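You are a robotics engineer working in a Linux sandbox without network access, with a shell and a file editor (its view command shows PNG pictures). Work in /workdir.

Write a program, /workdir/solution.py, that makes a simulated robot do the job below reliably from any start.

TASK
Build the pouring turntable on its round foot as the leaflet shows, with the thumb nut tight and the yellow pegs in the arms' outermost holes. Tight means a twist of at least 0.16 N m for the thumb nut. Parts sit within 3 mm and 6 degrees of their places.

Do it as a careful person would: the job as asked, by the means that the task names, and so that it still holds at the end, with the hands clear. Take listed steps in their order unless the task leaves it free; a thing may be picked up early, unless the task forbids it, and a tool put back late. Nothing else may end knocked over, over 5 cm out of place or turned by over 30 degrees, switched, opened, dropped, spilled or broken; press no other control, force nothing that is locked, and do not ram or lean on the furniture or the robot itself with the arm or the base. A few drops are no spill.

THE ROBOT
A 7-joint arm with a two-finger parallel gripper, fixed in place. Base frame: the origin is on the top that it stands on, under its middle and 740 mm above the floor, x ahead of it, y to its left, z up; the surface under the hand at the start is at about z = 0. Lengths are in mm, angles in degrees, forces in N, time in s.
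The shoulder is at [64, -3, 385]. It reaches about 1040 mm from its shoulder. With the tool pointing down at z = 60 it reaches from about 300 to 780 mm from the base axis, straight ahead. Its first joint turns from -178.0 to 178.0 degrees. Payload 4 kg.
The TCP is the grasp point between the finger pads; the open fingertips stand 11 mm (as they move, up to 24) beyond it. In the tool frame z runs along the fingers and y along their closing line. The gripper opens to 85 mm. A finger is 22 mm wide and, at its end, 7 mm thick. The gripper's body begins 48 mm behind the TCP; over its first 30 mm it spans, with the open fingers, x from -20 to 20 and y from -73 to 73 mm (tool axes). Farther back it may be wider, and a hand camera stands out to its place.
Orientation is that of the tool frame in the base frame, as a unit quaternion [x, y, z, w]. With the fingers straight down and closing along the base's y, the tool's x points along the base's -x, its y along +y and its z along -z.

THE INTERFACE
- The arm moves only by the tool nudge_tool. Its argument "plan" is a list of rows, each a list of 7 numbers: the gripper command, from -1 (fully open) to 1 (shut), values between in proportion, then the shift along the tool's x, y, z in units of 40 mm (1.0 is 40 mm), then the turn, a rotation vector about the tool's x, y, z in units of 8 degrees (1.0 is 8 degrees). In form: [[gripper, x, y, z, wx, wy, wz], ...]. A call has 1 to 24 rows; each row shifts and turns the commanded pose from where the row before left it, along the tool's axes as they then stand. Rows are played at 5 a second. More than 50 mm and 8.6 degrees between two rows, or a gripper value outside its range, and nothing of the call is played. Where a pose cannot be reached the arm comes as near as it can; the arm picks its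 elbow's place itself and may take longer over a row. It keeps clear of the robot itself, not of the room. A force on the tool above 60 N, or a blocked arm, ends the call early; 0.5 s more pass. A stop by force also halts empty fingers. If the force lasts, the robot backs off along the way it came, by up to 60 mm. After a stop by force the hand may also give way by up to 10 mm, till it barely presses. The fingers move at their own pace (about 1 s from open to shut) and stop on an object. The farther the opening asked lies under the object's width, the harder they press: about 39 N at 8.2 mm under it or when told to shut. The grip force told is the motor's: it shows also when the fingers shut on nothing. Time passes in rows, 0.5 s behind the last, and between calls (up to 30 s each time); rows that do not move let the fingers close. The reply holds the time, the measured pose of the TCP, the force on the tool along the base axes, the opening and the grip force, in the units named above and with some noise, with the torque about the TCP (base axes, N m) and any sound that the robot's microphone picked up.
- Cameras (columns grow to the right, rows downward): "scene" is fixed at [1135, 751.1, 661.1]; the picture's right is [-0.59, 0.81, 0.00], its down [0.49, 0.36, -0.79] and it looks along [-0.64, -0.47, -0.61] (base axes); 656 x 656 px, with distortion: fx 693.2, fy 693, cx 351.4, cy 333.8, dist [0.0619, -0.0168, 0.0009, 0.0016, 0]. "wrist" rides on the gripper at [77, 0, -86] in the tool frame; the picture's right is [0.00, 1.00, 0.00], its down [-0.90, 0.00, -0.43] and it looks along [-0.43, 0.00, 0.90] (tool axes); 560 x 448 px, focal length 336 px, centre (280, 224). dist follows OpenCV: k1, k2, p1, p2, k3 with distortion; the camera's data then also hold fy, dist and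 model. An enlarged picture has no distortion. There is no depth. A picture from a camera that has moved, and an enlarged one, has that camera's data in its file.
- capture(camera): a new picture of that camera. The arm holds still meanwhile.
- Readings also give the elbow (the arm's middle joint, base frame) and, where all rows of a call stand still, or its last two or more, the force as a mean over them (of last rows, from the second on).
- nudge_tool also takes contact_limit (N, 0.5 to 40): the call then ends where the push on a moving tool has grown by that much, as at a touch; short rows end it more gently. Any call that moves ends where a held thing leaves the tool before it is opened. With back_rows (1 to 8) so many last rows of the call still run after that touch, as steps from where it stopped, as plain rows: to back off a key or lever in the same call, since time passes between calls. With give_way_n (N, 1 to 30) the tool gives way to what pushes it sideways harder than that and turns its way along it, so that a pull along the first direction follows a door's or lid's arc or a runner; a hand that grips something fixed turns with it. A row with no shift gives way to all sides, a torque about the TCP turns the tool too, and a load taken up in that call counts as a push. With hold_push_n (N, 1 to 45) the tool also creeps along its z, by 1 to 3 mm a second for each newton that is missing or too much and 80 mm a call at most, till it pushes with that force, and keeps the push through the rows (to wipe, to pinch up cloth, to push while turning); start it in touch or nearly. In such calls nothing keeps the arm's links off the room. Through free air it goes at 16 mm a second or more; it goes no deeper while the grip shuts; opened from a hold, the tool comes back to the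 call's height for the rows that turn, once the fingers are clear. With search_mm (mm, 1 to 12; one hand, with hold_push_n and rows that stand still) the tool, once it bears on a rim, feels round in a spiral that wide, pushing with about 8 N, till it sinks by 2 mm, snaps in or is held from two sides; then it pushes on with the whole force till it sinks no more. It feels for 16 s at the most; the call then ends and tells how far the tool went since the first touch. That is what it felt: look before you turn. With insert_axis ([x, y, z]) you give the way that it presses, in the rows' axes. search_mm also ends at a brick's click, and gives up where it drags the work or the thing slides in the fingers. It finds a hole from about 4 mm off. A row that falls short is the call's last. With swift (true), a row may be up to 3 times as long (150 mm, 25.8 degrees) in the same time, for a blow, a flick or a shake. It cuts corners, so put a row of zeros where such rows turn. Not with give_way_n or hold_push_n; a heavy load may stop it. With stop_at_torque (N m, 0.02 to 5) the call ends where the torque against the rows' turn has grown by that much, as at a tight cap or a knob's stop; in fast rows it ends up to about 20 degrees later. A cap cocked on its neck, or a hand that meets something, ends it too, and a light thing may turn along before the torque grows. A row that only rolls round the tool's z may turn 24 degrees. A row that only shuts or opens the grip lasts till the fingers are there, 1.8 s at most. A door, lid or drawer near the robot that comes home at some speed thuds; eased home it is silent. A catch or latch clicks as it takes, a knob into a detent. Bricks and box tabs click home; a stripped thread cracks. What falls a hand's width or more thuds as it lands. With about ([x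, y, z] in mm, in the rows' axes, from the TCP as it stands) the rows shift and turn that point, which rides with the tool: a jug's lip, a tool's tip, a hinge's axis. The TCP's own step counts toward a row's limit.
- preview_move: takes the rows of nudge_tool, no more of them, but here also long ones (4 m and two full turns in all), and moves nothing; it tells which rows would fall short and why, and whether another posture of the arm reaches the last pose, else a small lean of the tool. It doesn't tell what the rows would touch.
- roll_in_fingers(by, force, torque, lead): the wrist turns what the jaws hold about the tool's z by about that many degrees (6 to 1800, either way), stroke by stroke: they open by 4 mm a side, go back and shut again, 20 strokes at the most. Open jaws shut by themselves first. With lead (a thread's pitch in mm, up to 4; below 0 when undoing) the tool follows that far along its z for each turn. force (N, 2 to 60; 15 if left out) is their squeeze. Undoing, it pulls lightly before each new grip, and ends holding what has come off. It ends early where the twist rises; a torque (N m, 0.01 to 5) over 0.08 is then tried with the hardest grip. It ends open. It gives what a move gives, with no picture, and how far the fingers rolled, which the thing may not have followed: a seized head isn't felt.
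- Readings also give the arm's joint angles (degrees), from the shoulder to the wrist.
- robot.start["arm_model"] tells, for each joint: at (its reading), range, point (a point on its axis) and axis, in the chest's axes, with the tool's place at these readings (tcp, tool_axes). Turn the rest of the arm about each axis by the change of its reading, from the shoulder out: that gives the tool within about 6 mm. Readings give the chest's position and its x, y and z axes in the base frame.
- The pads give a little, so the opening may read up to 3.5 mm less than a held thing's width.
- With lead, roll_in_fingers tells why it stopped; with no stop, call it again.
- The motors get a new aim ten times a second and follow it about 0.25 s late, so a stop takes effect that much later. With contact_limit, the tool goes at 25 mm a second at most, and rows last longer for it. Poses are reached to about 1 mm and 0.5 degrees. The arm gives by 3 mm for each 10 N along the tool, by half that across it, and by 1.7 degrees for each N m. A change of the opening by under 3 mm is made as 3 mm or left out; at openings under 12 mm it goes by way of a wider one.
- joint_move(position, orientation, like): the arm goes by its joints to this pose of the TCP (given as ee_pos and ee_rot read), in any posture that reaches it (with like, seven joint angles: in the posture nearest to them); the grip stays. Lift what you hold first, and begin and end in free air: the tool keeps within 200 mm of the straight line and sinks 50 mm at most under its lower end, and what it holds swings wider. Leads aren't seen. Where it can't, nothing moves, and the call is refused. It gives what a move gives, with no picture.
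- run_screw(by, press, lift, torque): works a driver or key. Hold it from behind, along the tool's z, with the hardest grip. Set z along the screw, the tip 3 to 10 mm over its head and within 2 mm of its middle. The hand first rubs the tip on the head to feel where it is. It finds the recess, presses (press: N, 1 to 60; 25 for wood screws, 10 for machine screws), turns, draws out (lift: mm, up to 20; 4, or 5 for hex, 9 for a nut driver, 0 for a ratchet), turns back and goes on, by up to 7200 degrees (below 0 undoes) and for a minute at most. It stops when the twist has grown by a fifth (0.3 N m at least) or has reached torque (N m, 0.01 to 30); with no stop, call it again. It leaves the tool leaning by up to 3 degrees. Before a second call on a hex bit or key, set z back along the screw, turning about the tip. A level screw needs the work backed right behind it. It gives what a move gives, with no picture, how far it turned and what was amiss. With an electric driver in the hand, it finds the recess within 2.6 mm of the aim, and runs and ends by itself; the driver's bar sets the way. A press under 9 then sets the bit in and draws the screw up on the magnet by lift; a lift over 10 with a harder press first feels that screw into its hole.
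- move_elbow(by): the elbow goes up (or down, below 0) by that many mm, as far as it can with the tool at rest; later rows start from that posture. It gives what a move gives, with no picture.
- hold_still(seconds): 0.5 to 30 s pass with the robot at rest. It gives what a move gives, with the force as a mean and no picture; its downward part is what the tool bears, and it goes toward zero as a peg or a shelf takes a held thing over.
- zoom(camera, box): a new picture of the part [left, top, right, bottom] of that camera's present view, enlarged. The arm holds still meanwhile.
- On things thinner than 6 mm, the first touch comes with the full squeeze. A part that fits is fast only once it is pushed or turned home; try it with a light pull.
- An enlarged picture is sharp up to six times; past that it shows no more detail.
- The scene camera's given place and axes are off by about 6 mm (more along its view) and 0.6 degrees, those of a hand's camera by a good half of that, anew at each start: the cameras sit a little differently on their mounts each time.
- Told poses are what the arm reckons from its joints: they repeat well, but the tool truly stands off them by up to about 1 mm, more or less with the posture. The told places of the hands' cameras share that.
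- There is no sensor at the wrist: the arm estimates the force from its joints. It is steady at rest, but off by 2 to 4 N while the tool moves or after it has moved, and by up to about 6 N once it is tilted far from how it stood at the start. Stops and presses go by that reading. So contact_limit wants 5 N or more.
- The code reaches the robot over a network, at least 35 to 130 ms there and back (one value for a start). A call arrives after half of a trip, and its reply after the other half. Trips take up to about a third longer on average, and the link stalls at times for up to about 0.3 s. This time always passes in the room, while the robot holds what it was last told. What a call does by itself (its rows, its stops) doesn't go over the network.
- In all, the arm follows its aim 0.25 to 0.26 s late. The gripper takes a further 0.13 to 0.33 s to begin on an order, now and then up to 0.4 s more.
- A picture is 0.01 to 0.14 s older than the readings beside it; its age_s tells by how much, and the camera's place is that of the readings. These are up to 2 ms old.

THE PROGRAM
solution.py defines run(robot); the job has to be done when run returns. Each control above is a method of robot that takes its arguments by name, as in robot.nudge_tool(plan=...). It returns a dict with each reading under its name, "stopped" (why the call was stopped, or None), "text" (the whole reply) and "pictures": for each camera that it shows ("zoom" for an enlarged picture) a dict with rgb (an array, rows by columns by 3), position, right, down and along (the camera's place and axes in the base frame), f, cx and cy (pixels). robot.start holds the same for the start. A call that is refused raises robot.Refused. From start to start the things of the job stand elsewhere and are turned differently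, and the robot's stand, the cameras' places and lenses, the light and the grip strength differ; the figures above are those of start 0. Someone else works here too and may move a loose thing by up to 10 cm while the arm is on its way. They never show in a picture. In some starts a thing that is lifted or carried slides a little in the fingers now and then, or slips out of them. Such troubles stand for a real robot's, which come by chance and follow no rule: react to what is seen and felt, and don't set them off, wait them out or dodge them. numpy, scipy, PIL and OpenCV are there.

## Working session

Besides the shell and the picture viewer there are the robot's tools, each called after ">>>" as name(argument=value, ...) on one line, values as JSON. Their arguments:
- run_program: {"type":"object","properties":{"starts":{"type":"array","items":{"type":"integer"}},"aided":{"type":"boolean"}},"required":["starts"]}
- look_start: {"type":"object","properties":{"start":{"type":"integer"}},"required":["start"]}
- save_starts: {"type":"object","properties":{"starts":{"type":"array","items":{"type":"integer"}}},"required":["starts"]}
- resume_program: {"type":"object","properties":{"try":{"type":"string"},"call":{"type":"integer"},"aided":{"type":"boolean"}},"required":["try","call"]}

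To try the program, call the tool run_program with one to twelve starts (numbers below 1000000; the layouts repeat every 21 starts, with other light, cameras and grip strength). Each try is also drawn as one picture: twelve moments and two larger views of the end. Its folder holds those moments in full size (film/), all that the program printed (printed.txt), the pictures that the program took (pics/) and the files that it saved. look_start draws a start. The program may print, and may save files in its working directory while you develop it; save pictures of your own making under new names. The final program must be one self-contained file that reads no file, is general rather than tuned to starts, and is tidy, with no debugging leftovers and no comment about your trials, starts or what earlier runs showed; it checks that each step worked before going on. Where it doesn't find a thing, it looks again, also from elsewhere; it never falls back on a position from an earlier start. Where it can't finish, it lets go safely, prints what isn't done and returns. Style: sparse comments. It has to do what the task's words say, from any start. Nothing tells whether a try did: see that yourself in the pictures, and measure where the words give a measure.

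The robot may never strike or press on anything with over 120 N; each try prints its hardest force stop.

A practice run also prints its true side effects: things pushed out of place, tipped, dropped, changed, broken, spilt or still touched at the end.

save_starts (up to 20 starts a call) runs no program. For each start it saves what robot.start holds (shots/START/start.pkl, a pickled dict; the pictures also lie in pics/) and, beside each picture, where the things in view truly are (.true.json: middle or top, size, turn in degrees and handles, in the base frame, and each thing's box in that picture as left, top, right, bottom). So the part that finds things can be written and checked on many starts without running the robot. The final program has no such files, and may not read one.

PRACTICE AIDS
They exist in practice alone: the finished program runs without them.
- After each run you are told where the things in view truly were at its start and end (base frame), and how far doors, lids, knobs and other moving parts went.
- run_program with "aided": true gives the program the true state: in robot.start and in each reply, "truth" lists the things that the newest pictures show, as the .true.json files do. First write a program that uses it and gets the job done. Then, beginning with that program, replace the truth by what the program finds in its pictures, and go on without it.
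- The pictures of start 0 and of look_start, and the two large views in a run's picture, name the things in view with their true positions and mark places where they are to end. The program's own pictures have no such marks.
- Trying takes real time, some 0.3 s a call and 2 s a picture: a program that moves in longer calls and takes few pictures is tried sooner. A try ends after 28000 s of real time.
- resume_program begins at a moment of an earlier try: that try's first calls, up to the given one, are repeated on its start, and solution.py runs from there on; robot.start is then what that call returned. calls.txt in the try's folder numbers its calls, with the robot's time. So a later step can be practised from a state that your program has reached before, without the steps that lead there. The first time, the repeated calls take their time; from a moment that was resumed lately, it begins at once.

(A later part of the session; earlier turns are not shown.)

```bash
cd /workdir; sed -n 400,760p dev/c_job.py
```

```text
        try:
            if gap(part, self.axis) > 3:
                seen = self.measure(shape, part, 8)
                if seen is None or gap(seen, part) > 8:
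                    raise Trouble(f"the {shape.name} is not where it was seen")
                turn = yaw_of(seen) - yaw_of(part) if shape.symmetry and shape is not GUARD else 0
                turn = nearest(turn, 0, shape.symmetry or 360)
                part, T = seen, upright(seen[:3, 3], turn) @ pose(-part[:3, 3]) @ T
            hand.move(standoff(T, clear), settle=1)
            self.close_on(shape, part, T)
            self.emptied.append(part)
            self.origins.setdefault(shape, part)
            hand.move(standoff(hand.aim, way), step=10)
        except Trouble:
            self.held = None
            self.failed.append(T)
            hand.grip(opening)
            hand.feel(standoff(T, way), step=20)
            raise
        overlap = PLATE[1] + 12 + (62 if shape is GUARD else shape.radius) - part[1, 3]
        if overlap > 0 and part[0, 3] < PLATE[0] + 75:
            hand.move(shifted(hand.aim, [0, overlap, 0]), step=20)

    def pick(self, shape, part=None):
        if part is None:
            shape, part = self.find(shape)
        if shape is WASHER and abs(part[2, 3] - shape.height - STANDS[WASHER]) < 2 and gap(part, self.axis) > 100:
            rails = self.close_view.scan(RAILS, raised(part, -shape.height), 3)[0].pose
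            rails = self.close_view.fit(RAILS, rails, (3, 3, 0), (0, 0, 5)).pose
            yaw = nearest(yaw_of(rails), self.hand.outward(part[:, 3]) - 30, 180)
            T = raised(self.grasp_pose(shape, part, yaw), -6)
        else:
            T = self.grasp_pose(shape, part)
        self.grasp(shape, part, T)
        if shape is UPTURNED:
            self.turn_nut_over()

    # ---- setting down

    def free_place(self, shape):
        """Where a part can rest: in an emptied place on a board, away from the stack."""
        owners = [s for s in (SPACER, BEARING, NUT) if s in self.placed]
        if shape in KEYED or not owners:
            return upright(self.origins[shape][:3, 3], yaw_of(self.origins[shape]))
        owner = max(owners, key=lambda s: min(gap(self.origins[s], self.axis), 200))
        return raised(pose(self.origins[owner][:3, 3]), shape.height - owner.height)

    def set_down(self, shape, T):
        hand = self.hand
        self.travel(raised(T, 15))
        if not self.holds():
            raise Trouble(f"the {shape.name} left the fingers")
        hand.feel(raised(T, -4), step=3, settle=1, contact_limit=5)
        note("set down", shape.name, (hand.pose - T)[:3, 3].round(2), (hand.pose @ self.held)[:3, 3].round(1))
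        part, self.held = hand.pose @ self.held, None
        hand.grip(self.width + 12)
        hand.move(standoff(hand.aim, 55), step=12)
        return part

    def put_aside(self, shape):
        """Stands the held part in a free place, with the wrist on the side away from the stack."""
        hand = self.hand
        place = self.free_place(shape)
        out = hand.outward(place[:, 3])
        if shape is PEG and lean_of(inv(self.held)) > 60:
            self.take_peg_aslant(upright(self.free_place(LYING)[:3, 3], out - 70))
        options = [place @ upright([0, 0, 0], turn) @ inv(self.held)
                   for turn in range(0, 360, 180 if shape in ARMS else 10)]
        part = self.set_down(shape, max(options, key=lambda T: (
            hand.reaches(T), abs(nearest(yaw_of(T) - out, 0, 360)) < 120, -T[:3, 2] @ heading(out + 90))))
        self.put_by = shape, upright(part[:3, 3], yaw_of(part))

    def take_peg_aslant(self, place):
        """Lays down a peg that is held crosswise, and takes it with the hand leaning half way to its axis."""
        lying = place @ ON_SIDE
        rolled = lying @ upright([0, 0, 0], bearing(inv(lying)[:, 2]) - bearing(-inv(self.held)[:, 2]))
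        self.set_down(PEG, rolled @ inv(self.held))
        self.grasp(LYING, place, place @ pose([4, 0, 2], pointing(0, 50)) @ pose([0, 0, -fingertip(PEG.width)]))

    def turn_nut_over(self):
        """Sets down the upturned nut, tips it onto its rim and from there onto its collar."""
        hand = self.hand
        place = self.free_place(NUT)
        yaw = hand.outward(place[:, 3]) - 70
        place = pose(self.set_down(NUT, self.tool_for(NUT, place, yaw))[:3, 3])
        for heights, (x, z) in (((5.5, 15), (7, 1.7)), ((15, 8.5), (-3, 3))):
            take, leave = (raised(place, height - NUT.height) @ pose(R=pointing(yaw, lean, yaw))
                           @ pose([x, 0, z - fingertip(NUT.width)]) for height, lean in zip(heights, (55, -35)))
            self.travel(standoff(take, 40))
            hand.move(standoff(take, 5), step=8, settle=2)
            hand.feel(take, step=3, settle=1, contact_limit=6)
            hand.grip(0)
            self.held = inv(leave) @ place
            self.set_down(NUT, leave)
        self.put_by = NUT, place

    # ---- putting in place

    def see_held(self, shape):
        """Measures how the part lies in the fingers."""
        hand = self.hand
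        middle = apply(hand.pose @ self.held, [0, 0, -shape.height / 2 if shape in (PEG, HUB) else 0])
        view = hand.look(middle, min(shape.radius, 40) + 8)
        expected = view.tool @ self.held
        axes = view.tool[:3, :3]
        yaw = 3 if shape.symmetry else 0

        def fit(start, roll, pitch):
            return view.fit(shape, start, (4, 1.5, 4), (roll, pitch, yaw), prior=expected, axes=axes)

        found = view.scan(shape, expected, 8, turn=4)[0].pose
        play = (4, 4) if shape in ARMS else (0, 0)
        match = fit(expected, *play)
        slid = best_of(fit(view.at_height(found, found[2, 3] - by), *play) for by in (0, 3, 7))
        if slid.score > match.score + 0.04:
            match = slid
        for pitch in (0, -7, 7, -14, 14) if match.score < 0.8 else (0,):
            turned = pose(match.pose[:3, 3], rot(pitch * axes[:, 1]) @ expected[:3, :3])
            tilted = fit(view.scan(shape, turned, 4, turn=4)[0].pose, 3, 6)
            if tilted.score > match.score + 0.06:
                match = tilted
        held = inv(view.tool) @ match.pose
        note("held", shape.name, "expected", self.held[:3, 3].round(2), "moved", (held - self.held)[:3, 3].round(2),
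             rotvec(held[:3, :3] @ self.held[:3, :3].T).round(2), round(match.score, 2))
        if match.score > 0.4:
            self.held = held
        return match.score > 0.4

    def tool_for(self, shape, seat, yaw):
        """The tool's pose, turned to about `yaw`, that puts the held part at `seat`."""
        turn = yaw - yaw_of(seat @ inv(self.held))
        if shape.symmetry:
            turn = round(turn / shape.symmetry) * shape.symmetry
        return seat @ upright([0, 0, 0], turn) @ inv(self.held)

    def expected_seat(self, shape):
        if shape is PEG:
            return self.peg_seat(self.pegs_in)
        yaw = self.hand.outward(self.axis[:, 3]) + 45
        if shape in (GUARD, SHORT):
            yaw = nearest(yaw_of(self.placed.get(GUARD, self.placed[HUB])), yaw, 90)
        if shape is LONG:
            yaw = yaw_of(self.placed[SHORT]) + 90
        return upright([*self.axis[:2, 3], SEATS[shape]], yaw)

    def see_cross(self):
        """Looks how the arms are turned on the spindle."""
        self.travel(pose(self.axis[:3, 3] + [0, 0, 190], pointing(60)))
        view = self.hand.look()
        guess = upright([*self.axis[:2, 3], SEATS[LONG]], yaw_of(self.placed[LONG]))
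        start = view.scan(CROSS, guess, 5, turn=90)[0]
        match = view.fit(CROSS, start.pose, (1, 1, 1), (0.3, 0.3, 5))
        if match.score < 0.5:
            self.foot_lost = True
            raise Trouble("the arms are not where they were")
        self.placed[LONG], self.placed[SHORT] = match.pose, match.pose @ upright([0, 0, 0], 90)

    def see_seat(self, shape):
        """Looks where the held part has to go."""
        hand = self.hand
        if shape is PEG:
            hole = raised(self.expected_seat(PEG), PIN - PEG.height)
            view = hand.look(hole[:3, 3], 14)
            match = view.fit(HOLE, view.scan(HOLE, hole, 8)[0].pose, (5, 5, 0), FIXED, reach=0.8)
            if match.score < 0.5:
                raise Trouble("the peg's hole was not seen")
            return raised(match.pose, PEG.height - PIN)
        self.see_spindle()
        seat = self.expected_seat(shape)
        if shape in KEYED:
            guess = upright([*self.axis[:2, 3], SEATS[HUB]], yaw_of(seat))
            view = hand.look(guess[:3, 3], 24)
            start = view.scan(SHANK, guess, 1)[0].pose
            shank = view.fit(SHANK, start, (0.3, 0.3, 0.3), (0, 0, 5),
                             prior=pose(guess[:3, 3], start[:3, :3]), reach=0.7).pose
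            note("shank", (shank - guess)[:3, 3].round(2), round(yaw_of(shank) - yaw_of(guess), 2))
            seat = upright([*shank[:2, 3], SEATS[shape]], yaw_of(shank))
        return seat

    def rub(self, seat, goal):
        """Circles, pressing lightly, on whatever the held part has caught on."""
        pressed = raised(goal, self.hand.pose[2, 3] - goal[2, 3] - 2.5)
        circle = [shifted(turned_about(seat, 1.5 * np.sin(1.3 * i)) @ pressed,
                          heading(45 * i) * min(0.4 + 0.06 * i, 1.3)) for i in range(22)]
        self.hand.play(circle + [pressed] * 2)

    def lower(self, shape, seat, T):
        """Lowers the held part to its seat. Where it catches, it is lifted a
        little, shifted and turned."""
        hand = self.hand
        lowest = SEATS[LONG] + fingertip(hand.opening) if shape is WASHER else self.axis[2, 3] - PALM
        short = max(lowest - T[2, 3], 0)

        def descend(goal, limit):
            hand.feel(raised(goal, short or -2), step=4, settle=1, contact_limit=limit)
            if not self.holds():
                raise Trouble(f"the {shape.name} left the fingers")
            note("down", shape.name, i, "left", (hand.pose - goal)[:3, 3].round(2), "short", round(short, 1))
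            return hand.pose[2, 3] - T[2, 3] - short

        for i, (*shift, turn) in enumerate(NUDGES):
            goal = turned_about(seat, turn if shape in KEYED + (PEG,) else -10 * i) @ T
            goal = shifted(goal, goal[:3, :2] @ shift * [1, 1, 0])
            if i:
                clear = PIN + 3 if shape is PEG else hand.pose[2, 3] - T[2, 3] + 5
                hand.move(raised(hand.aim, 5), raised(goal, clear), step=3, settle=2)
            left = descend(goal, 10 if i and shape in (SPACER, BEARING, HUB) else 6)
            if shape in KEYED and left > 3:
                self.rub(seat, goal)
                left = descend(goal, 6)
            if left < (SLACK[shape] if i or shape in (NUT, PEG) else 3):
                return
        raise Trouble(f"the {shape.name} did not go down")

    def put(self, shape, attempt):
        hand = self.hand
        seat = self.expected_seat(shape)
        yaw = hand.outward(seat[:, 3]) + {PEG: 0, LONG: -30}.get(shape, 30 + 5 * attempt)
        if shape is PEG and hand.bend(self.tool_for(shape, seat, yaw)) < 9:
            yaw += 90
        entry = PIN if shape is PEG else self.axis[2, 3] - seat[2, 3] + shape.height
        T = raised(self.tool_for(shape, seat, yaw), entry + 14)
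        aside = [0, 42, 0] if shape in ARMS else [-{GUARD: 80, PEG: 22}.get(shape, shape.radius + 12), 0, 0]
        self.travel(shifted(T, T[:3, :3] @ aside * [1, 1, 0]))
        if not self.holds():
            raise Trouble(f"the {shape.name} left the fingers")
        if not self.see_held(shape) and attempt % 3 == 2 or lean_of(inv(self.held)) > STEEP + 5:
            self.put_aside(shape)
            raise Trouble(f"the {shape.name} lay badly in the fingers")
        seat = self.see_seat(shape)
        T = self.tool_for(shape, seat, yaw)
        hand.move(raised(T, entry + 9), settle=3)
        self.at_seat = True
        hand.move(raised(T, entry + 3), step=3, settle=2)
        self.lower(shape, seat, T)
        if shape is NUT:
            self.tighten()
        self.let_go(shape)

    def let_go(self, shape):
        hand = self.hand
        self.held = None
        hand.grip(shape.width + 10)
        hand.move(raised(hand.aim, max(150 - hand.aim[2, 3], 45)), step=20, settle=2)

    def tighten(self):
        hand = self.hand
        self.held = None
        for _ in range(5):
            stopped = hand.read(self.robot.roll_in_fingers(by=1800, force=15, torque=TORQUE, lead=1.25))
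            hand.aim = hand.pose
            if stopped:
                self.tight = "torque asked for" in stopped
                break

    def see_placed(self, shape):
        """The part's pose if it is over its seat, at any height, else None."""
        hand = self.hand
        seat = self.expected_seat(shape)
        if gap(hand.aim, seat) > ARM_HOLD + 8 or hand.aim[2, 3] > 200:
            self.travel(pose([*seat[:2, 3], CRUISE], pointing(hand.outward(seat[:, 3]))))
        if shape not in (PEG, NUT):
            self.see_spindle()
            seat = self.expected_seat(shape)
        view = hand.look(apply(seat, [0, 0, -15 if shape is PEG else 0]), {GUARD: 70}.get(shape, min(shape.radius, 60) + 12))
        fits = []
        for by in range(0, int(max(self.axis[2, 3] + shape.height - seat[2, 3], PIN)), 4):
            start = view.scan(shape, raised(seat, by), 2, turn=12 if shape in ARMS else 45)[0].pose
            fits.append(view.fit(shape, start, (1, 1, 3) if shape is PEG else (0.2, 0.2, 3),
                                 (0, 0, 5 if shape.symmetry else 0), prior=pose(raised(seat, by)[:3, 3], start[:3, :3])))
            if fits[0].score > 0.7:
                break
        match = max(fits, key=lambda m: m.score + 0.2 * (abs(m.pose[2, 3] - seat[2, 3]) < 3))
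        note("placed", shape.name, (match.pose - seat)[:3, 3].round(2), round(match.score, 2), np.array(match.shares))
        return match.pose if match.score > 0.4 and match.pose[2, 3] > seat[2, 3] - 4 else None

    def is_done(self, shape, part):
        if part[2, 3] > SEATS[shape] + (2 if shape is WASHER else 3) or shape is NUT and not self.tight:
            return False
        if shape is PEG:
            self.pegs_in += 1
        else:
            self.placed[shape] = part
        return True

    # ---- the order of work

    def advance(self, shape, attempt):
        """Takes the next step with a part; tells when it is seen to be in place."""
        if not self.calibrated:
            self.calibrate()
        if self.foot_lost:
            self.find_foot()
        if shape is PEG and not self.at_seat and (attempt or not self.pegs_in):
            self.see_cross()
        if self.held is None:
            part = self.see_placed(shape) if self.at_seat else None
            if part is not None and self.is_done(shape, part):
                return True
            if part is not None and shape is NUT:
                self.hand.move(self.grasp_pose(shape, part), step=8, settle=1, contact_limit=8)
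                self.tighten()
                self.let_go(shape)
                return False
            self.at_seat = part is not None
            self.pick(shape, part)
            self.at_seat = False
        if self.held is None:
            return False
        if lean_of(inv(self.held)) > STEEP + 5:
            self.put_aside(shape)
        else:
            self.put(shape, attempt)
        return False

    def recover(self):
        hand = self.hand
        if self.held is None or not self.holds():
            self.held = None
            self.views = []
            hand.grip(max(hand.opening, self.width + 10))
        self.rise()

    def install(self, shape):
        self.at_seat, self.put_by, self.failed = False, None, []
        searches = 0
        for attempt in range(14):
            try:
                if self.advance(shape, attempt):
                    return True
            except (Trouble, self.robot.Refused) as trouble:
                print(f"{shape.name}: {trouble}")
                self.recover()
                if isinstance(trouble, Missing):
                    self.at_seat = True
                    searches += 1
                    if searches == 3:
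                        break
        if self.held is not None:
            with suppress(Trouble, self.robot.Refused):
                self.put_aside(shape)
        return False

    def build(self):
        """Builds the turntable; tells what is left undone."""
        todo = list(STACK) + [PEG] * len(PEG_HOLES)
        while todo and self.install(todo[0]):
            del todo[0]
        self.rise()
        self.hand.feel(self.hand.within_reach(raised(self.hand.aim, 70)))
        return todo


def run(robot):
    undone = Builder(robot).build()
    if undone:
        print("Not done, still to be fitted:", ", ".join(shape.name for shape in undone))
    else:
        print("The turntable is built.")
```

```bash
cd /workdir; cat dev/z_debug.py dev/drops.py dev/drops_cfg.py dev/t14.py dev/lib.py
```

```text
# ---- debug hooks
import pickle as _pk, time as _time
from PIL import Image as _Im
np.set_printoptions(suppress=True, linewidth=220, precision=2)
_n = [0]
_log = open('log.txt', 'a')
_t0 = _time.time()
def _w(*a):
    _log.write(' '.join(str(x) for x in a) + '\n'); _log.flush()
def note(*a):
    _w('*', *a)
_print = print
def print(*a):
    _w('PRINT', *a); _print(*a)
_fit, _scan, _look, _read = View.fit, View.scan, Hand.look, Hand.read
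def _look2(self, *a, **k):
    v = _look(self, *a, **k); _n[0] += 1; v.n = _n[0]; v.k = 0
    _pk.dump(dict(picture=dict(rgb=v.rgb.astype(np.uint8), f=v.f, cx=v.centre[0] + .5, cy=v.centre[1] + .5), camera=v.camera, tool=v.tool, opening=self.opening, truth=self.reply.get('truth')), open(f'v{v.n:03d}.pkl', 'wb'))
    _w(f'  [v{v.n} t={self.reply["t"]} real={_time.time() - _t0:.0f} off={self.offsets[-1]} noise={v.noise:.3f} light={v.light:.0f}]')
    return v
def _fit2(self, shape, T, *a, **k):
    m = _fit(self, shape, T, *a, **k)
    _w(f'    fit v{self.n} {shape.name}: {m.pose[:3,3]} yaw {yaw_of(m.pose):.1f} tilt {tilt_of(m.pose):.1f} score {m.score:.2f} {np.array(m.shares)}')
    if m.score < getattr(self, 'drawn', -1) - .1: return m
    self.drawn = m.score
    im = self.rgb.astype(np.uint8); eye = apply(inv(m.pose), self.camera[:3, 3])
    for o in shape.edges or shape.outlines:
        for u in self.project(apply(m.pose, o(eye)[0])):
            if 0 <= u[0] < im.shape[1] - 1 and 0 <= u[1] < im.shape[0] - 1: cv2.circle(im, (int(round(u[0])), int(round(u[1]))), 1, (255, 0, 255), -1)
    cv2.putText(im, f'v{self.n} {shape.name} {m.score:.2f}', (5, 22), 0, .8, (0, 255, 0), 2)
    _Im.fromarray(im).save(f'o{self.n:03d}.jpg', quality=85)
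    return m
def _scan2(self, shape, *a, **k):
    ms = _scan(self, shape, *a, **k)
    _w(f'    scan v{self.n} {shape.name}:', ' '.join(f'{m.pose[:3,3].round(0)}@{yaw_of(m.pose):.0f}={m.score:.2f}' for m in ms))
    return ms
def _read2(self, reply):
    r = _read(self, reply)
    extra = [l for l in reply['text'].split('\n') if not l.startswith(('t:', 'ee_', 'ft_', 'torque', 'gripper_', 'joint', 'elbow', 'chest', 'mean force'))]
    _w('  >> t', reply['t'], reply['ee_pos'], f'yaw {yaw_of(self.pose):.0f} F', reply['ft_force'], 'w', reply['gripper_width'], 'j', [int(j) for j in self.joints], ('!! ' + str([e[:170] for e in extra])) if extra else '')
    return r
View.fit, View.scan, Hand.look, Hand.read = _fit2, _scan2, _look2, _read2
_SH = {s.name: s for s in STACK + (PEG, FOOT, LYING)}
_install = Builder.install
def _install2(self, shape):
    d = {k: v for k, v in self.__dict__.items() if k not in ('robot', 'hand', 'close_view', 'put_by')}
    d['views'] = [dict(picture=dict(rgb=v.rgb.astype(np.uint8), f=v.f, cx=v.centre[0] + .5, cy=v.centre[1] + .5), tool=v.tool, n=v.n) for v in self.views]
    for k in ('origins', 'placed'): d[k] = {s.name: T for s, T in d[k].items()}
    h = {k: v for k, v in self.hand.__dict__.items() if k not in ('robot', 'reply')}
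    name = f'state_{len(self.placed) + self.pegs_in}.pkl'
    _pk.dump((d, h, self.hand.reply['t']), open(name, 'wb'))
    _w('* ==== install', shape.name, name, 't', self.hand.reply['t'])
    return _install(self, shape)
Builder.install = _install2
_run = run
def run(robot):
    if robot.start['t'] < 1 and 'truth' in robot.start:
        g = globals(); g.update(robot=robot); exec(open('/workdir/dev/drops.py').read(), g)
        b = Builder(robot); drop_test(b); b.rise(); return
    if robot.start['t'] < 1: return _run(robot)
    path = open('/workdir/dev/resume.txt').read().split()
    d, h, t = _pk.load(open(path[0], 'rb'))
    hand = Hand.__new__(Hand); hand.__dict__.update(h); hand.robot = robot
    robot.start.setdefault('stopped', None); hand.read(robot.start)
    b = Builder.__new__(Builder); b.__dict__.update(d); b.robot = robot; b.hand = hand; b.put_by = None
    for k in ('origins', 'placed'): setattr(b, k, {_SH[n]: T for n, T in d[k].items()})
    b.views = [View(v['picture'], v['tool'], hand.mount_error, 85) for v in d['views']]
    for v, w in zip(b.views, d['views']): v.n = 900 + w['n']
    todo = (list(STACK) + [PEG] * 4)[len(b.placed) + b.pegs_in:]
    g = globals(); g.update(b=b, hand=hand, todo=todo, robot=robot)
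    for f in path[1:]: exec(open(f).read(), g)
    while todo and b.install(todo[0]): del todo[0]
    b.rise(); print('left', [s.name for s in todo])
# injected drops, for practice runs with aid only
import random, os
_rng = random.Random(os.getpid() + int(_time.time()))
_cfg = {}
exec(open('/workdir/dev/drops_cfg.py').read(), globals(), _cfg)
_NAMES = {SPACER: 'spacer', BEARING: 'bearing', HUB: 'hub', GUARD: 'guard', SHORT: 'short', LONG: 'long', WASHER: 'washer', NUT: 'nut', PEG: 'peg'}
class _Held(Exception): pass
def _truth(shape):
    t = robot.capture(camera='scene')
    return t, [(x['centre'], x['yaw'], x['tilt']) for x in t.get('truth', []) if _NAMES[shape] in x['name']]
def _drop(b, shape, k):
    hand = b.hand
    o = b.origins[shape]
    b.travel(hand.within_reach(pose([min(o[0, 3], 760), o[1, 3], CRUISE], b.tool_for(shape, b.expected_seat(shape), hand.outward(b.axis[:, 3]) + 30)[:3, :3])))
    seat = b.expected_seat(shape)
    yaw = hand.outward(seat[:, 3]) + {PEG: 0, LONG: -30}.get(shape, 30)
    entry = PIN if shape is PEG else b.axis[2, 3] - seat[2, 3] + shape.height
    T = raised(b.tool_for(shape, seat, yaw), entry + 14)
    aside = [0, 42, 0] if shape in ARMS else [-{GUARD: 80, PEG: 22}.get(shape, shape.radius + 12), 0, 0]
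    goal = shifted(T, T[:3, :3] @ aside * [1, 1, 0])
    poses = hand.path(hand.aim, raised(goal, max(CRUISE - goal[2, 3], 0)), hand.joints[6], 40)[0] + [goal]
    row = _rng.randrange(max(len(poses) - _cfg.get('LAST', 99), 0), len(poses))
    poses = poses[:row + 4]
    chain = [hand.aim] + poses
    plan = [[1.0 if i < row else float(1 - (b.width + 16) / 42.5), *map(float, s[:3, 3] / 40), *map(float, rotvec(s[:3, :3]) / 8)] for i, s in enumerate(inv(a) @ c for a, c in zip(chain, chain[1:]))]
    hand.read(robot.nudge_tool(plan=plan[:24])); hand.aim = hand.pose; hand.set_opening(b.width + 16)
    hand.read(robot.hold_still(seconds=3))
    b.recover()
    t, tr = _truth(shape)
    _w('* DROP', shape.name, k, 'row', row, 'of', len(poses), 'from', chain[min(row + 1, len(chain) - 1)][:3, 3].round(0), 'axis', b.axis[:2, 3].round(0), 'truth', tr, 'next v', _n[0] + 1, 't', hand.reply['t'])
def drop_test(b):
    plan = _cfg['choose'](_rng, b)
    todo = [s for s in STACK + (PEG,) * 4 if s is not NUT or NUT in plan][len(b.placed):]
    real_put = Builder.put
    def held(self, shape, attempt):
        self.travel(pose([300, 330, CRUISE], self.hand.aim[:3, :3])) if 0 else None
        raise _Held
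    res = []
    for shape in todo:
        n = plan.pop(shape, 0)
        for k in range(n):
            Builder.put = held
            try:
                b.install(shape); ok = False
            except _Held: ok = True
            Builder.put = real_put
            if k: res.append((shape.name, ok)); _w('* RESULT', shape.name, k - 1, ok, 't', b.hand.reply['t'])
            if not ok: _print('DROPTEST', res); return
            b.see_held(shape); b.origins.setdefault(shape, b.hand.pose)
            _drop(b, shape, k)
        if shape is NUT:
            def fake(self):
                self.held = None; raise _Held
            Builder.tighten = fake
        try: ok = b.install(shape)
        except _Held: ok = True; plan.clear()
        if n: res.append((shape.name, ok)); _w('* RESULT', shape.name, n - 1, ok, 't', b.hand.reply['t'])
        if not ok or not plan: break
    _print('DROPTEST', res)
def choose(rng, b):
    import os
    n = len([d for d in os.listdir('/workdir/dev/cnt')]); open(f'/workdir/dev/cnt/{os.getpid()}_{n}', 'w')
    sets = [{SPACER: 4, BEARING: 4}, {HUB: 4, GUARD: 3}, {SHORT: 3, LONG: 3}, {WASHER: 3, NUT: 4}, {PEG: 6}, {BEARING: 3, HUB: 3}]
    return dict(sets[n % len(sets)])
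exec(open('/workdir/dev/lib.py').read())
import time
def turns(shape, guess):
    if shape in ARMS:
        tilts = (0, 10, 20, 30, 40, 140, 150, 160, 170, 180)
        return [rot([0,0,yaw_of(guess)+d]) @ rot(tilt*heading(az)) for d in range(-9,10,3) for tilt in tilts for az in ((0,90,180,270) if tilt%180 else (0,))]
    top = 60 if shape is WASHER else max(shape.rests)+ (30 if shape is PEG else 0)
    spins = range(0, 90, 30) if shape.symmetry else (0,)
    return [rot([0,0,az]) @ rot([0,tilt,0]) @ rot([0,0,spin]) for tilt in range(0, top+1, 15) for az in np.arange(0,360,15/max(np.sin(np.radians(tilt)),.01)) for spin in spins]
def reduce(v,p,size=.34):
    k=v.pixel_size(np.array(p,float))/size
    if k>=1: return v
    rgb=cv2.resize(v.rgb,None,fx=k,fy=k,interpolation=cv2.INTER_AREA); k=rgb.shape[1]/v.rgb.shape[1]
    w=View(dict(rgb=rgb,f=v.f*k,cx=(v.centre[0]+.5)*k,cy=(v.centre[1]+.5)*k),v.tool,inv(v.tool@MOUNT)@v.camera,85); w.clear=cv2.resize(v.clear,rgb.shape[1::-1]); w.n=v.n; return w
def resting(v,shape,guess,R,level):
    T=pose(R=R)@pose([0,0,shape.height/2]); return v.at_height(pose(guess[:3,3]),level-lowest_of(shape,T))@T
def general(v, shape, guess, level=3, reach=20, k=8):
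    t=time.time(); ms=sorted(v.scan_tipped(shape, [resting(v,shape,guess,R,level) for R in turns(shape,guess)], reach), key=lambda m:-m.score); t1=time.time()-t
    top=[]
    for m in ms:
        if all(m.pose[:3,2]@o.pose[:3,2]<.96 or gap(m.pose,o.pose)>8 for o in top): top.append(m)
        if len(top)==k: break
    fits=[v.fit_tipped(shape,m.pose) for m in top]
    print(f'v{v.n} {shape.name[-7:]} t={t1:.1f}+{time.time()-t-t1:.1f}', ' | '.join(f'{i}:{m.score:.2f}@{tilt_of(m.pose):.0f}>{f.score:.2f}/{f.shares[0]:.2f}@{tilt_of(f.pose):.0f}' for i,(m,f) in sorted(enumerate(zip(top,fits)),key=lambda x:-x[1][1].shares[0])[:4]), end=' ')
    b=max(fits,key=lambda f:f.shares[0]); print('mid',middle_of(shape,b.pose).round(1),'low',lowest_of(shape,b.pose).round(1))
    return b
def closeviews(run,p,lo,hi,maxn=3,smax=.6):
    out=[]
    for n in range(lo,hi):
        try: v=load(run,n)
        except FileNotFoundError: break
        u=v.project(np.array(p,float))
        if v.pixel_size(np.array(p,float))<smax and (abs(u-v.centre*0-v.size/2)<v.size*.3).all(): out.append(v)
    return out[:maxn]
CASES=[('021_start1',BEARING,(252,330,12),16,26,0),('021_start1',BEARING,(310,238,17),35,140,0),('021_start2',BEARING,(351,247,20),46,55,0),('021_start4',WASHER,(277,302,8),52,60,0),('021_start4',WASHER,(314,245,8),128,140,0),
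 ('021_start4',NUT,(310,199,14),162,175,0),('021_start5',PEG,(301,126,9),78,88,0),('021_start5',PEG,(400,163,9),98,130,0),('021_start3',SHORT,(585,193,11),35,40,-126),('021_start3',SHORT,(633,180,11),45,50,96),('021_start3',LONG,(570,105,49),76,140,-36)]
if __name__=='__main__':
    ims=[]
    for run,sh,p,lo,hi,yaw in CASES:
        print(run,p)
        for v in closeviews(run,p,lo,hi,2,.9 if sh in ARMS else .6):
            v=reduce(v,p); b=general(v,sh,upright(np.array(p)+[3,-2,2],yaw))
            ims.append(cv2.resize(draw(v,replace(sh,edges=(sh.solid,)),b.pose,scale=max(2,int(1100/v.rgb.shape[1])),gain=1.1),(280,224),interpolation=cv2.INTER_AREA))
    ims+=[ims[0]*0]*(-len(ims)%5); Image.fromarray(np.vstack([np.hstack(ims[i:i+5]) for i in range(0,len(ims),5)])).save('/workdir/dev/m.png')
import sys,pickle,re,glob,json

from PIL import Image
exec(''.join(open(f'/workdir/dev/{f}.py').read() for f in ('a_vision','b_hand','c_job')))
note=print
np.set_printoptions(suppress=True,linewidth=220,precision=2)
def load(run,n):
    d=pickle.load(open(f'/workdir/runs/{run}/v{n:03d}.pkl','rb')); v=View(d['picture'],d['tool'],inv(d['tool']@MOUNT)@d['camera'],d['opening']); v.n=n; return v
def scanr(v,T,mk,vals):
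    eye=apply(inv(T),v.camera[:3,3]); res=[]
    for a in vals:
        p,t=mk(a)(eye); e,n,vis,f=v._edges(apply(T,p),t@T[:3,:3].T,3)
        miss=abs(((v.project(apply(T,p))-e)*n).sum(1))
        res.append((f&(miss<0.8)).sum()/max(vis.sum(),15))
    res=np.array(res)
    return [(round(float(vals[i]),2),round(float(res[i]),2)) for i in range(1,len(vals)-1) if res[i]>=res[i-1] and res[i]>res[i+1] and res[i]>.3]
def heldviews(run,name='peg'):
    out=[];last=None
    for l in open(f'/workdir/runs/{run}/log.txt'):
        m=re.match(r'\s+fit v(\d+) ',l)
        if m: last=int(m[1])
        m=re.match(r'\* held '+name+r' expected \[(.*?)\] moved',l)
        if m: out.append((last,np.array([float(x) for x in m[1].split()])))
    return out
def draw(v,shape,T,scale=2,gain=1.5):
    im=cv2.resize(np.clip(v.rgb*gain,0,255).astype(np.uint8),None,fx=scale,fy=scale,interpolation=cv2.INTER_CUBIC); eye=apply(inv(T),v.camera[:3,3])
    for o in shape.edges or shape.outlines:
        for u in v.project(apply(T,o(eye)[0])):
            ok=v.sample(v.clear,u[None,None])[0,0]>.5
            cv2.circle(im,(int(round((u[0]+.5)*scale-.5)),int(round((u[1]+.5)*scale-.5))),2,(255,0,255) if ok else (0,255,255),-1)
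    return im
```

View /workdir/start0/pics/000_scene.png

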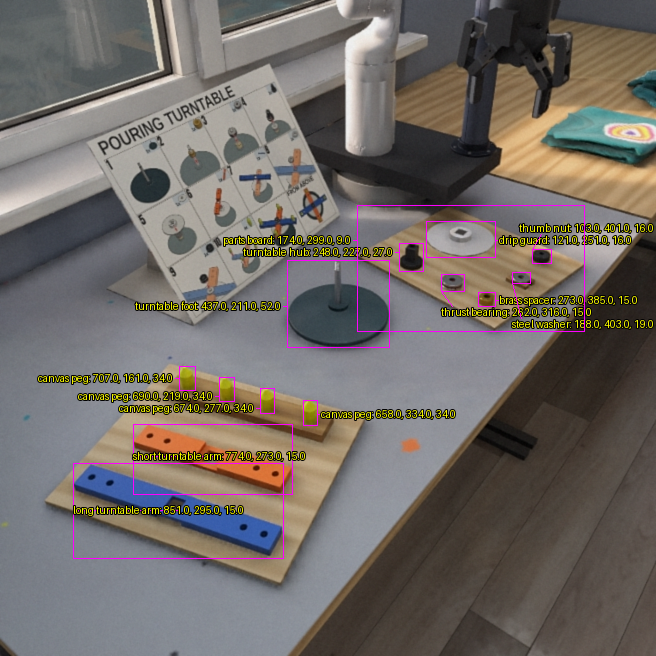

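```bash
cd /workdir; grep -h '^\* picked' runs/019_*/log.txt runs/020_*/log.txt | awk '{print}' | sed -E 's/\* picked (.*) [0-9.]+ \[.*lean ([0-9.]+) bend ([-0-9.]+).*/\1 \2/' | awk '{l=$NF; $NF=""; a[$0]=a[$0]" "l} END{for(k in a) print k, a[k]}' | cut -c1-260; diff dev_bak3/a_vision.py dev/a_vision.py | grep '^<' | head -70; grep -h 'DROP\|RESULT' runs/021_*/log.txt | cut -c1-230
```

```text
steel washer   0.0 0.0 0.0 0.0 0.0 0.0 0.0 0.0 0.0 0.0 0.0 0.0 0.0 0.0 0.0 0.0 0.0
thumb nut   0.0 0.0 0.0 0.0 0.0 0.0 0.0 0.0 0.0 0.0 0.0 0.0 0.0 0.0 0.0 0.0 0.0
long arm   3.5 4.0 2.5 4.5 2.0 2.5 5.0 2.0 1.0 5.5 3.0 2.5 7.5 4.0 2.5 6.0 2.5 2.5
drip guard   10.0 10.0 11.0 9.5 9.5 10.5 8.5 10.5 10.5 10.0 9.5 10.5 10.0 9.5 9.0 8.0 9.5
short arm   6.0 6.0 3.5 7.0 2.5 3.5 0.5 2.5 8.0 0.0 1.5 10.0 6.5 0.5 2.5 8.5 3.5 1.0
peg   0.0 0.0 0.0 0.0 0.0 0.0 0.0 0.0 0.0 0.0 0.0 0.5 0.0 0.0 0.0 0.0 0.0 0.0 0.0 0.0 0.0 0.0 0.0 0.0 0.0 0.0 0.0 0.0 0.0 0.0 0.0 0.0 0.0 0.0 0.0 0.0 0.0 0.0 0.0 0.0 0.0 0.0 0.0 0.0 0.0 0.0 0.0 3.0 0.0 0.0 0.0 0.0 0.0 0.0 0.0 0.0 0.0 0.0 0.0 1.5 0.0 0.0 0.0 0.
brass spacer   0.0 0.0 0.0 0.0 0.0 0.0 0.0 0.0 0.0 0.0 0.0 0.0 0.0 0.0 0.0 0.0 0.0 0.0
hub   1.5 7.0 9.5 8.5 5.0 1.5 2.5 7.0 7.0 6.5 8.5 8.0 6.0 8.5 5.0 4.5 8.0
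thrust bearing   1.0 0.0 0.0 1.5 0.5 0.0 2.0 0.0 0.0 0.0 0.0 0.5 0.5 0.0 0.5 0.5 0.0 0.0 0.5
< from dataclasses import dataclass
<     slope = (base - tip) / height
<         limit = (tip - slope * eye[2]) / max(norm(eye[:2]), 1e-6)
<         sides = [heading(bearing(eye) + s * np.degrees(np.arccos(min(limit, 1)))) for s in (1, -1)]
<         lines = segments([[tip * s, base * s - [0, 0, height]] for s in sides], 0.8)
<     edges = segments(np.stack([corners, np.roll(corners, 1, 0)], 1), (half_x + half_y) / 30)
<     return lambda eye: edges
< def flanks(radius, top, bottom):
<     """The two lines where an upright cylinder turns out of sight."""
<         spread = np.degrees(np.arccos(min(radius / max(norm(eye[:2]), 1e-6), 1)))
<         sides = [heading(bearing(eye) + s * spread) * radius for s in (1, -1)]
<         return segments([[s + [0, 0, top], s + [0, 0, bottom]] for s in sides], (top - bottom) / 16)
< def peg_profile(eye):
<     """A peg on its side with its pin along x, as it covers the plane through its axis."""
<     widen = norm(eye[1:]) / eye[2]
<     pieces = ((-22, 2, -11, 9), (-11, 9, 11, 9), (13, 4, 21, 4))
<     return segments([[(x0, side * r0 * widen, 0), (x1, side * r1 * widen, 0)]
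<                      for x0, r0, x1, r1 in pieces for side in (1, -1)], 0.6)
< def bored_disc(name, radius, height, colour, grip):
<                  top + (ring(radius, 0.5 - height, side=1),), width=2 * radius, grip=grip)
< def arm(name, radius, colour, outlines, hole_top, peg_holes):
<     edges = outlines + (square_exit(9.35, hole_top, hole_top - 6),)
<     edges += tuple(ring(4.2, x=side * x) for x in peg_holes for side in (1, -1))
<     return Shape(name, 12, radius, colour, box(radius / 2, 10), outlines, edges, symmetry=180, width=32, grip=10)
< 
< 
< SPACER = bored_disc("brass spacer", 12, 12, brass, grip=10)
< BEARING = bored_disc("thrust bearing", 18, 11, pale, grip=9)
< WASHER = bored_disc("steel washer", 15, 3, pale, grip=2.2)
< NUT = Shape("thumb nut", 14, 15, black, ring(11), (ring(4.35), ring(14.6)), width=30, grip=11)
< UPTURNED = Shape("upturned nut", 14, 15, gold, ring(6.7), (ring(4.95), ring(8.6), ring(14.6, -2.9)),
<                  width=30, grip=12)
<             symmetry=90, width=18, grip=20)
<               symmetry=90, width=40, grip=9.5)
< SHORT = arm("short arm", 105, orange, (box(9.35, 9.35, -6), box(42, 16, x=58.4), box(42, 16, x=-58.4)),
<             -6, (62, 87))
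< LONG = arm("long arm", 130, blue, (box(9.35, 9.35), box(126, 16)), 0, (87.3, 112.3))
<             (cone(2, 9, 11), ring(9, -33, side=1), ring(2), flanks(9, -11, -33)), width=18, grip=29)
< LYING = Shape("fallen peg", 9, 28, yellow, box(11, 4), (peg_profile,), symmetry=360, width=18, grip=7.5)
< ON_SIDE = pose([-22, 0, 0], rot([0, -90, 0]))       # the peg's own frame in that of a fallen one
<         rgb = cv2.GaussianBlur(self.flatten(self.rgb, T, face[0, 2], half, step), (0, 0), 1) + 6
<         tint = shape.colour(np.log(rgb[..., 0] / rgb[..., 1]), np.log(rgb[..., 2] / rgb[..., 1]),
<                             rgb.mean(2) / self.light).astype(np.float32)
< 
<         def correlate(image, points, values):
<             stamp = np.zeros((2 * margin + 1,) * 2, np.float32)
<             col, row = np.round(points[:, :2] / step + margin).astype(int).T
<             np.add.at(stamp, (row, col), values / len(points))
<             return cv2.matchTemplate(image, stamp, cv2.TM_CCORR)
< 
<             lever = {90: 12, 360: 18}.get(shape.symmetry, extent)
<                 doubled = 2 * np.arctan2(tangents[:, 1], tangents[:, 0])
<                 cos, sin = fields[round(points[0, 2], 1)]
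<                 agreement = correlate(cos, points, np.cos(doubled)) + correlate(sin, points, np.sin(doubled))
<                 score = score * np.maximum(agreement, 0.05)
<             score = score ** (1 / len(outlines)) * correlate(tint, face @ R.T, 1.0)
* DROP thrust bearing 0 row 0 of 4 from [235. 337. 175.] axis [452. 271.] truth [([252.0, 330.0, 12.0], -166.0, 25)] next v 16 t 68.8
* RESULT thrust bearing 0 True t 111.2
* DROP thrust bearing 1 row 6 of 8 from [435. 245. 175.] axis [452. 271.] truth [([649.0, 79.0, 6.0], 69.0, 0)] next v 26 t 122.0
* RESULT thrust bearing 1 True t 163.5
* DROP thrust bearing 2 row 5 of 8 from [408. 261. 175.] axis [452. 271.] truth [([310.0, 238.0, 17.0], 27.0, 90)] next v 35 t 175.8
* RESULT thrust bearing 2 False t 614.7
* DROP brass spacer 0 row 4 of 7 from [371. 266. 175.] axis [409. 261.] truth [] next v 10 t 42.0
* RESULT brass spacer 0 True t 61.2
* DROP brass spacer 1 row 5 of 7 from [399. 237. 175.] axis [409. 261.] truth [([477.0, 146.0, 6.0], -158.0, 0)] next v 15 t 73.7
* RESULT brass spacer 1 True t 92.4
* DROP brass spacer 2 row 1 of 5 from [286. 349. 175.] axis [409. 261.] truth [([285.0, 362.0, 6.0], -154.0, 0)] next v 20 t 104.3
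* RESULT brass spacer 2 True t 121.2
* DROP brass spacer 3 row 0 of 4 from [257. 377. 175.] axis [409. 261.] truth [([262.0, 371.0, 15.0], -145.0, 0)] next v 25 t 130.0
* RESULT brass spacer 3 True t 160.1
* DROP thrust bearing 0 row 3 of 7 from [339. 267. 175.] axis [409. 261.] truth [] next v 36 t 182.3
* RESULT thrust bearing 0 True t 199.7
* DROP thrust bearing 1 row 4 of 7 from [368. 250. 175.] axis [409. 261.] truth [([364.0, 235.0, 21.0], 39.0, 171)] next v 41 t 209.4
* RESULT thrust bearing 1 True t 228.1
* DROP thrust bearing 2 row 4 of 7 from [369. 252. 175.] axis [409. 261.] truth [([351.0, 247.0, 20.0], 147.0, 171)] next v 46 t 238.9
* RESULT thrust bearing 2 True t 290.6
* DROP thrust bearing 3 row 6 of 7 from [400. 235. 146.] axis [409. 261.] truth [([370.0, 124.0, 6.0], -154.0, 0)] next v 55 t 301.4
* RESULT thrust bearing 3 True t 396.2
* DROP short arm 0 row 6 of 9 from [535. 190. 175.] axis [479. 217.] truth [([585.0, 193.0, 11.0], -126.0, 176)] next v 35 t 161.7
* RESULT short arm 0 True t 189.9
* DROP short arm 1 row 7 of 8 from [509. 172. 141.] axis [479. 217.] truth [([531.0, 200.0, 67.0], 62.0, 175)] next v 40 t 206.6
* RESULT short arm 1 True t 229.9
* DROP short arm 2 row 2 of 6 from [571. 210. 170.] axis [479. 217.] truth [([633.0, 180.0, 11.0], 96.0, 19)] next v 45 t 240.9
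* RESULT short arm 2 True t 367.2
* DROP long arm 0 row 4 of 8 from [506. 219. 173.] axis [478. 217.] truth [([615.0, 269.0, 6.0], 94.0, 0)] next v 71 t 409.5
* RESULT long arm 0 True t 437.3
* DROP long arm 1 row 5 of 9 from [501. 217. 173.] axis [478. 217.] truth [([570.0, 105.0, 49.0], -36.0, 160)] next v 76 t 450.5
* RESULT long arm 1 False t 725.4
* DROP steel washer 0 row 3 of 7 from [250. 321. 175.] axis [400. 224.] truth [([277.0, 302.0, 8.0], 151.0, 27)] next v 52 t 242.5
* RESULT steel washer 0 True t 376.2
* DROP steel washer 1 row 6 of 10 from [333. 249. 175.] axis [400. 224.] truth [([342.0, 242.0, 88.0], 104.0, 0)] next v 77 t 387.6
* RESULT steel washer 1 True t 673.8
* DROP steel washer 2 row 2 of 6 from [223. 346. 175.] axis [400. 224.] truth [([314.0, 245.0, 8.0], 86.0, 155)] next v 128 t 687.9
* RESULT steel washer 2 True t 804.2
* DROP thumb nut 0 row 7 of 11 from [321. 244. 175.] axis [400. 224.] truth [] next v 162 t 832.9
* RESULT thumb nut 0 False t 1189.7
* DROP peg 0 row 7 of 8 from [386. 156. 139.] axis [424. 250.] truth [([644.0, 373.0, 34.0], -177.0, 0), ([647.0, 313.0, 34.0], -177.0, 0), ([650.0, 253.0, 34.0], -177.0, 0), ([288.0, 150.0, 9.0], -94.0, 90)] next v 56 t 269.8
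* RESULT peg 0 True t 293.6
* DROP peg 1 row 4 of 8 from [464. 167. 175.] axis [424. 250.] truth [([644.0, 373.0, 34.0], -177.0, 0), ([405.0, 74.0, 9.0], -113.0, 90), ([650.0, 253.0, 34.0], -177.0, 0), ([288.0, 150.0, 9.0], -94.0, 90)] next v 62 t 304.9
* RESULT peg 1 True t 328.7
* DROP peg 2 row 0 of 4 from [616. 187. 175.] axis [424. 250.] truth [([644.0, 373.0, 34.0], -177.0, 0), ([405.0, 74.0, 9.0], -113.0, 90), ([454.0, 161.0, 9.0], -79.0, 90), ([288.0, 150.0, 9.0], -94.0, 90)] next v 68 t 338.7
* RESULT peg 2 True t 437.9
* DROP peg 3 row 3 of 7 from [502. 172. 175.] axis [424. 250.] truth [([644.0, 373.0, 34.0], -177.0, 0), ([404.0, 72.0, 9.0], -105.0, 90), ([301.0, 126.0, 9.0], -176.0, 90), ([339.0, 110.0, 9.0], 175.0, 90)] next v 78 t 449.9
* RESULT peg 3 True t 537.2
* DROP peg 4 row 6 of 8 from [388. 156. 175.] axis [424. 250.] truth [([644.0, 373.0, 34.0], -177.0, 0), ([404.0, 72.0, 9.0], -105.0, 90), ([288.0, 196.0, 9.0], -94.0, 90), ([339.0, 110.0, 9.0], 175.0, 90)] next v 88 t 550.0
* RESULT peg 4 True t 647.1
* DROP peg 5 row 5 of 8 from [426. 161. 175.] axis [424. 250.] truth [([644.0, 373.0, 34.0], -177.0, 0), ([404.0, 72.0, 9.0], -105.0, 90), ([400.0, 163.0, 9.0], 56.0, 90), ([313.0, 110.0, 9.0], 0.0, 90)] next v 98 t 660.9
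* RESULT peg 5 True t 1100.8
```

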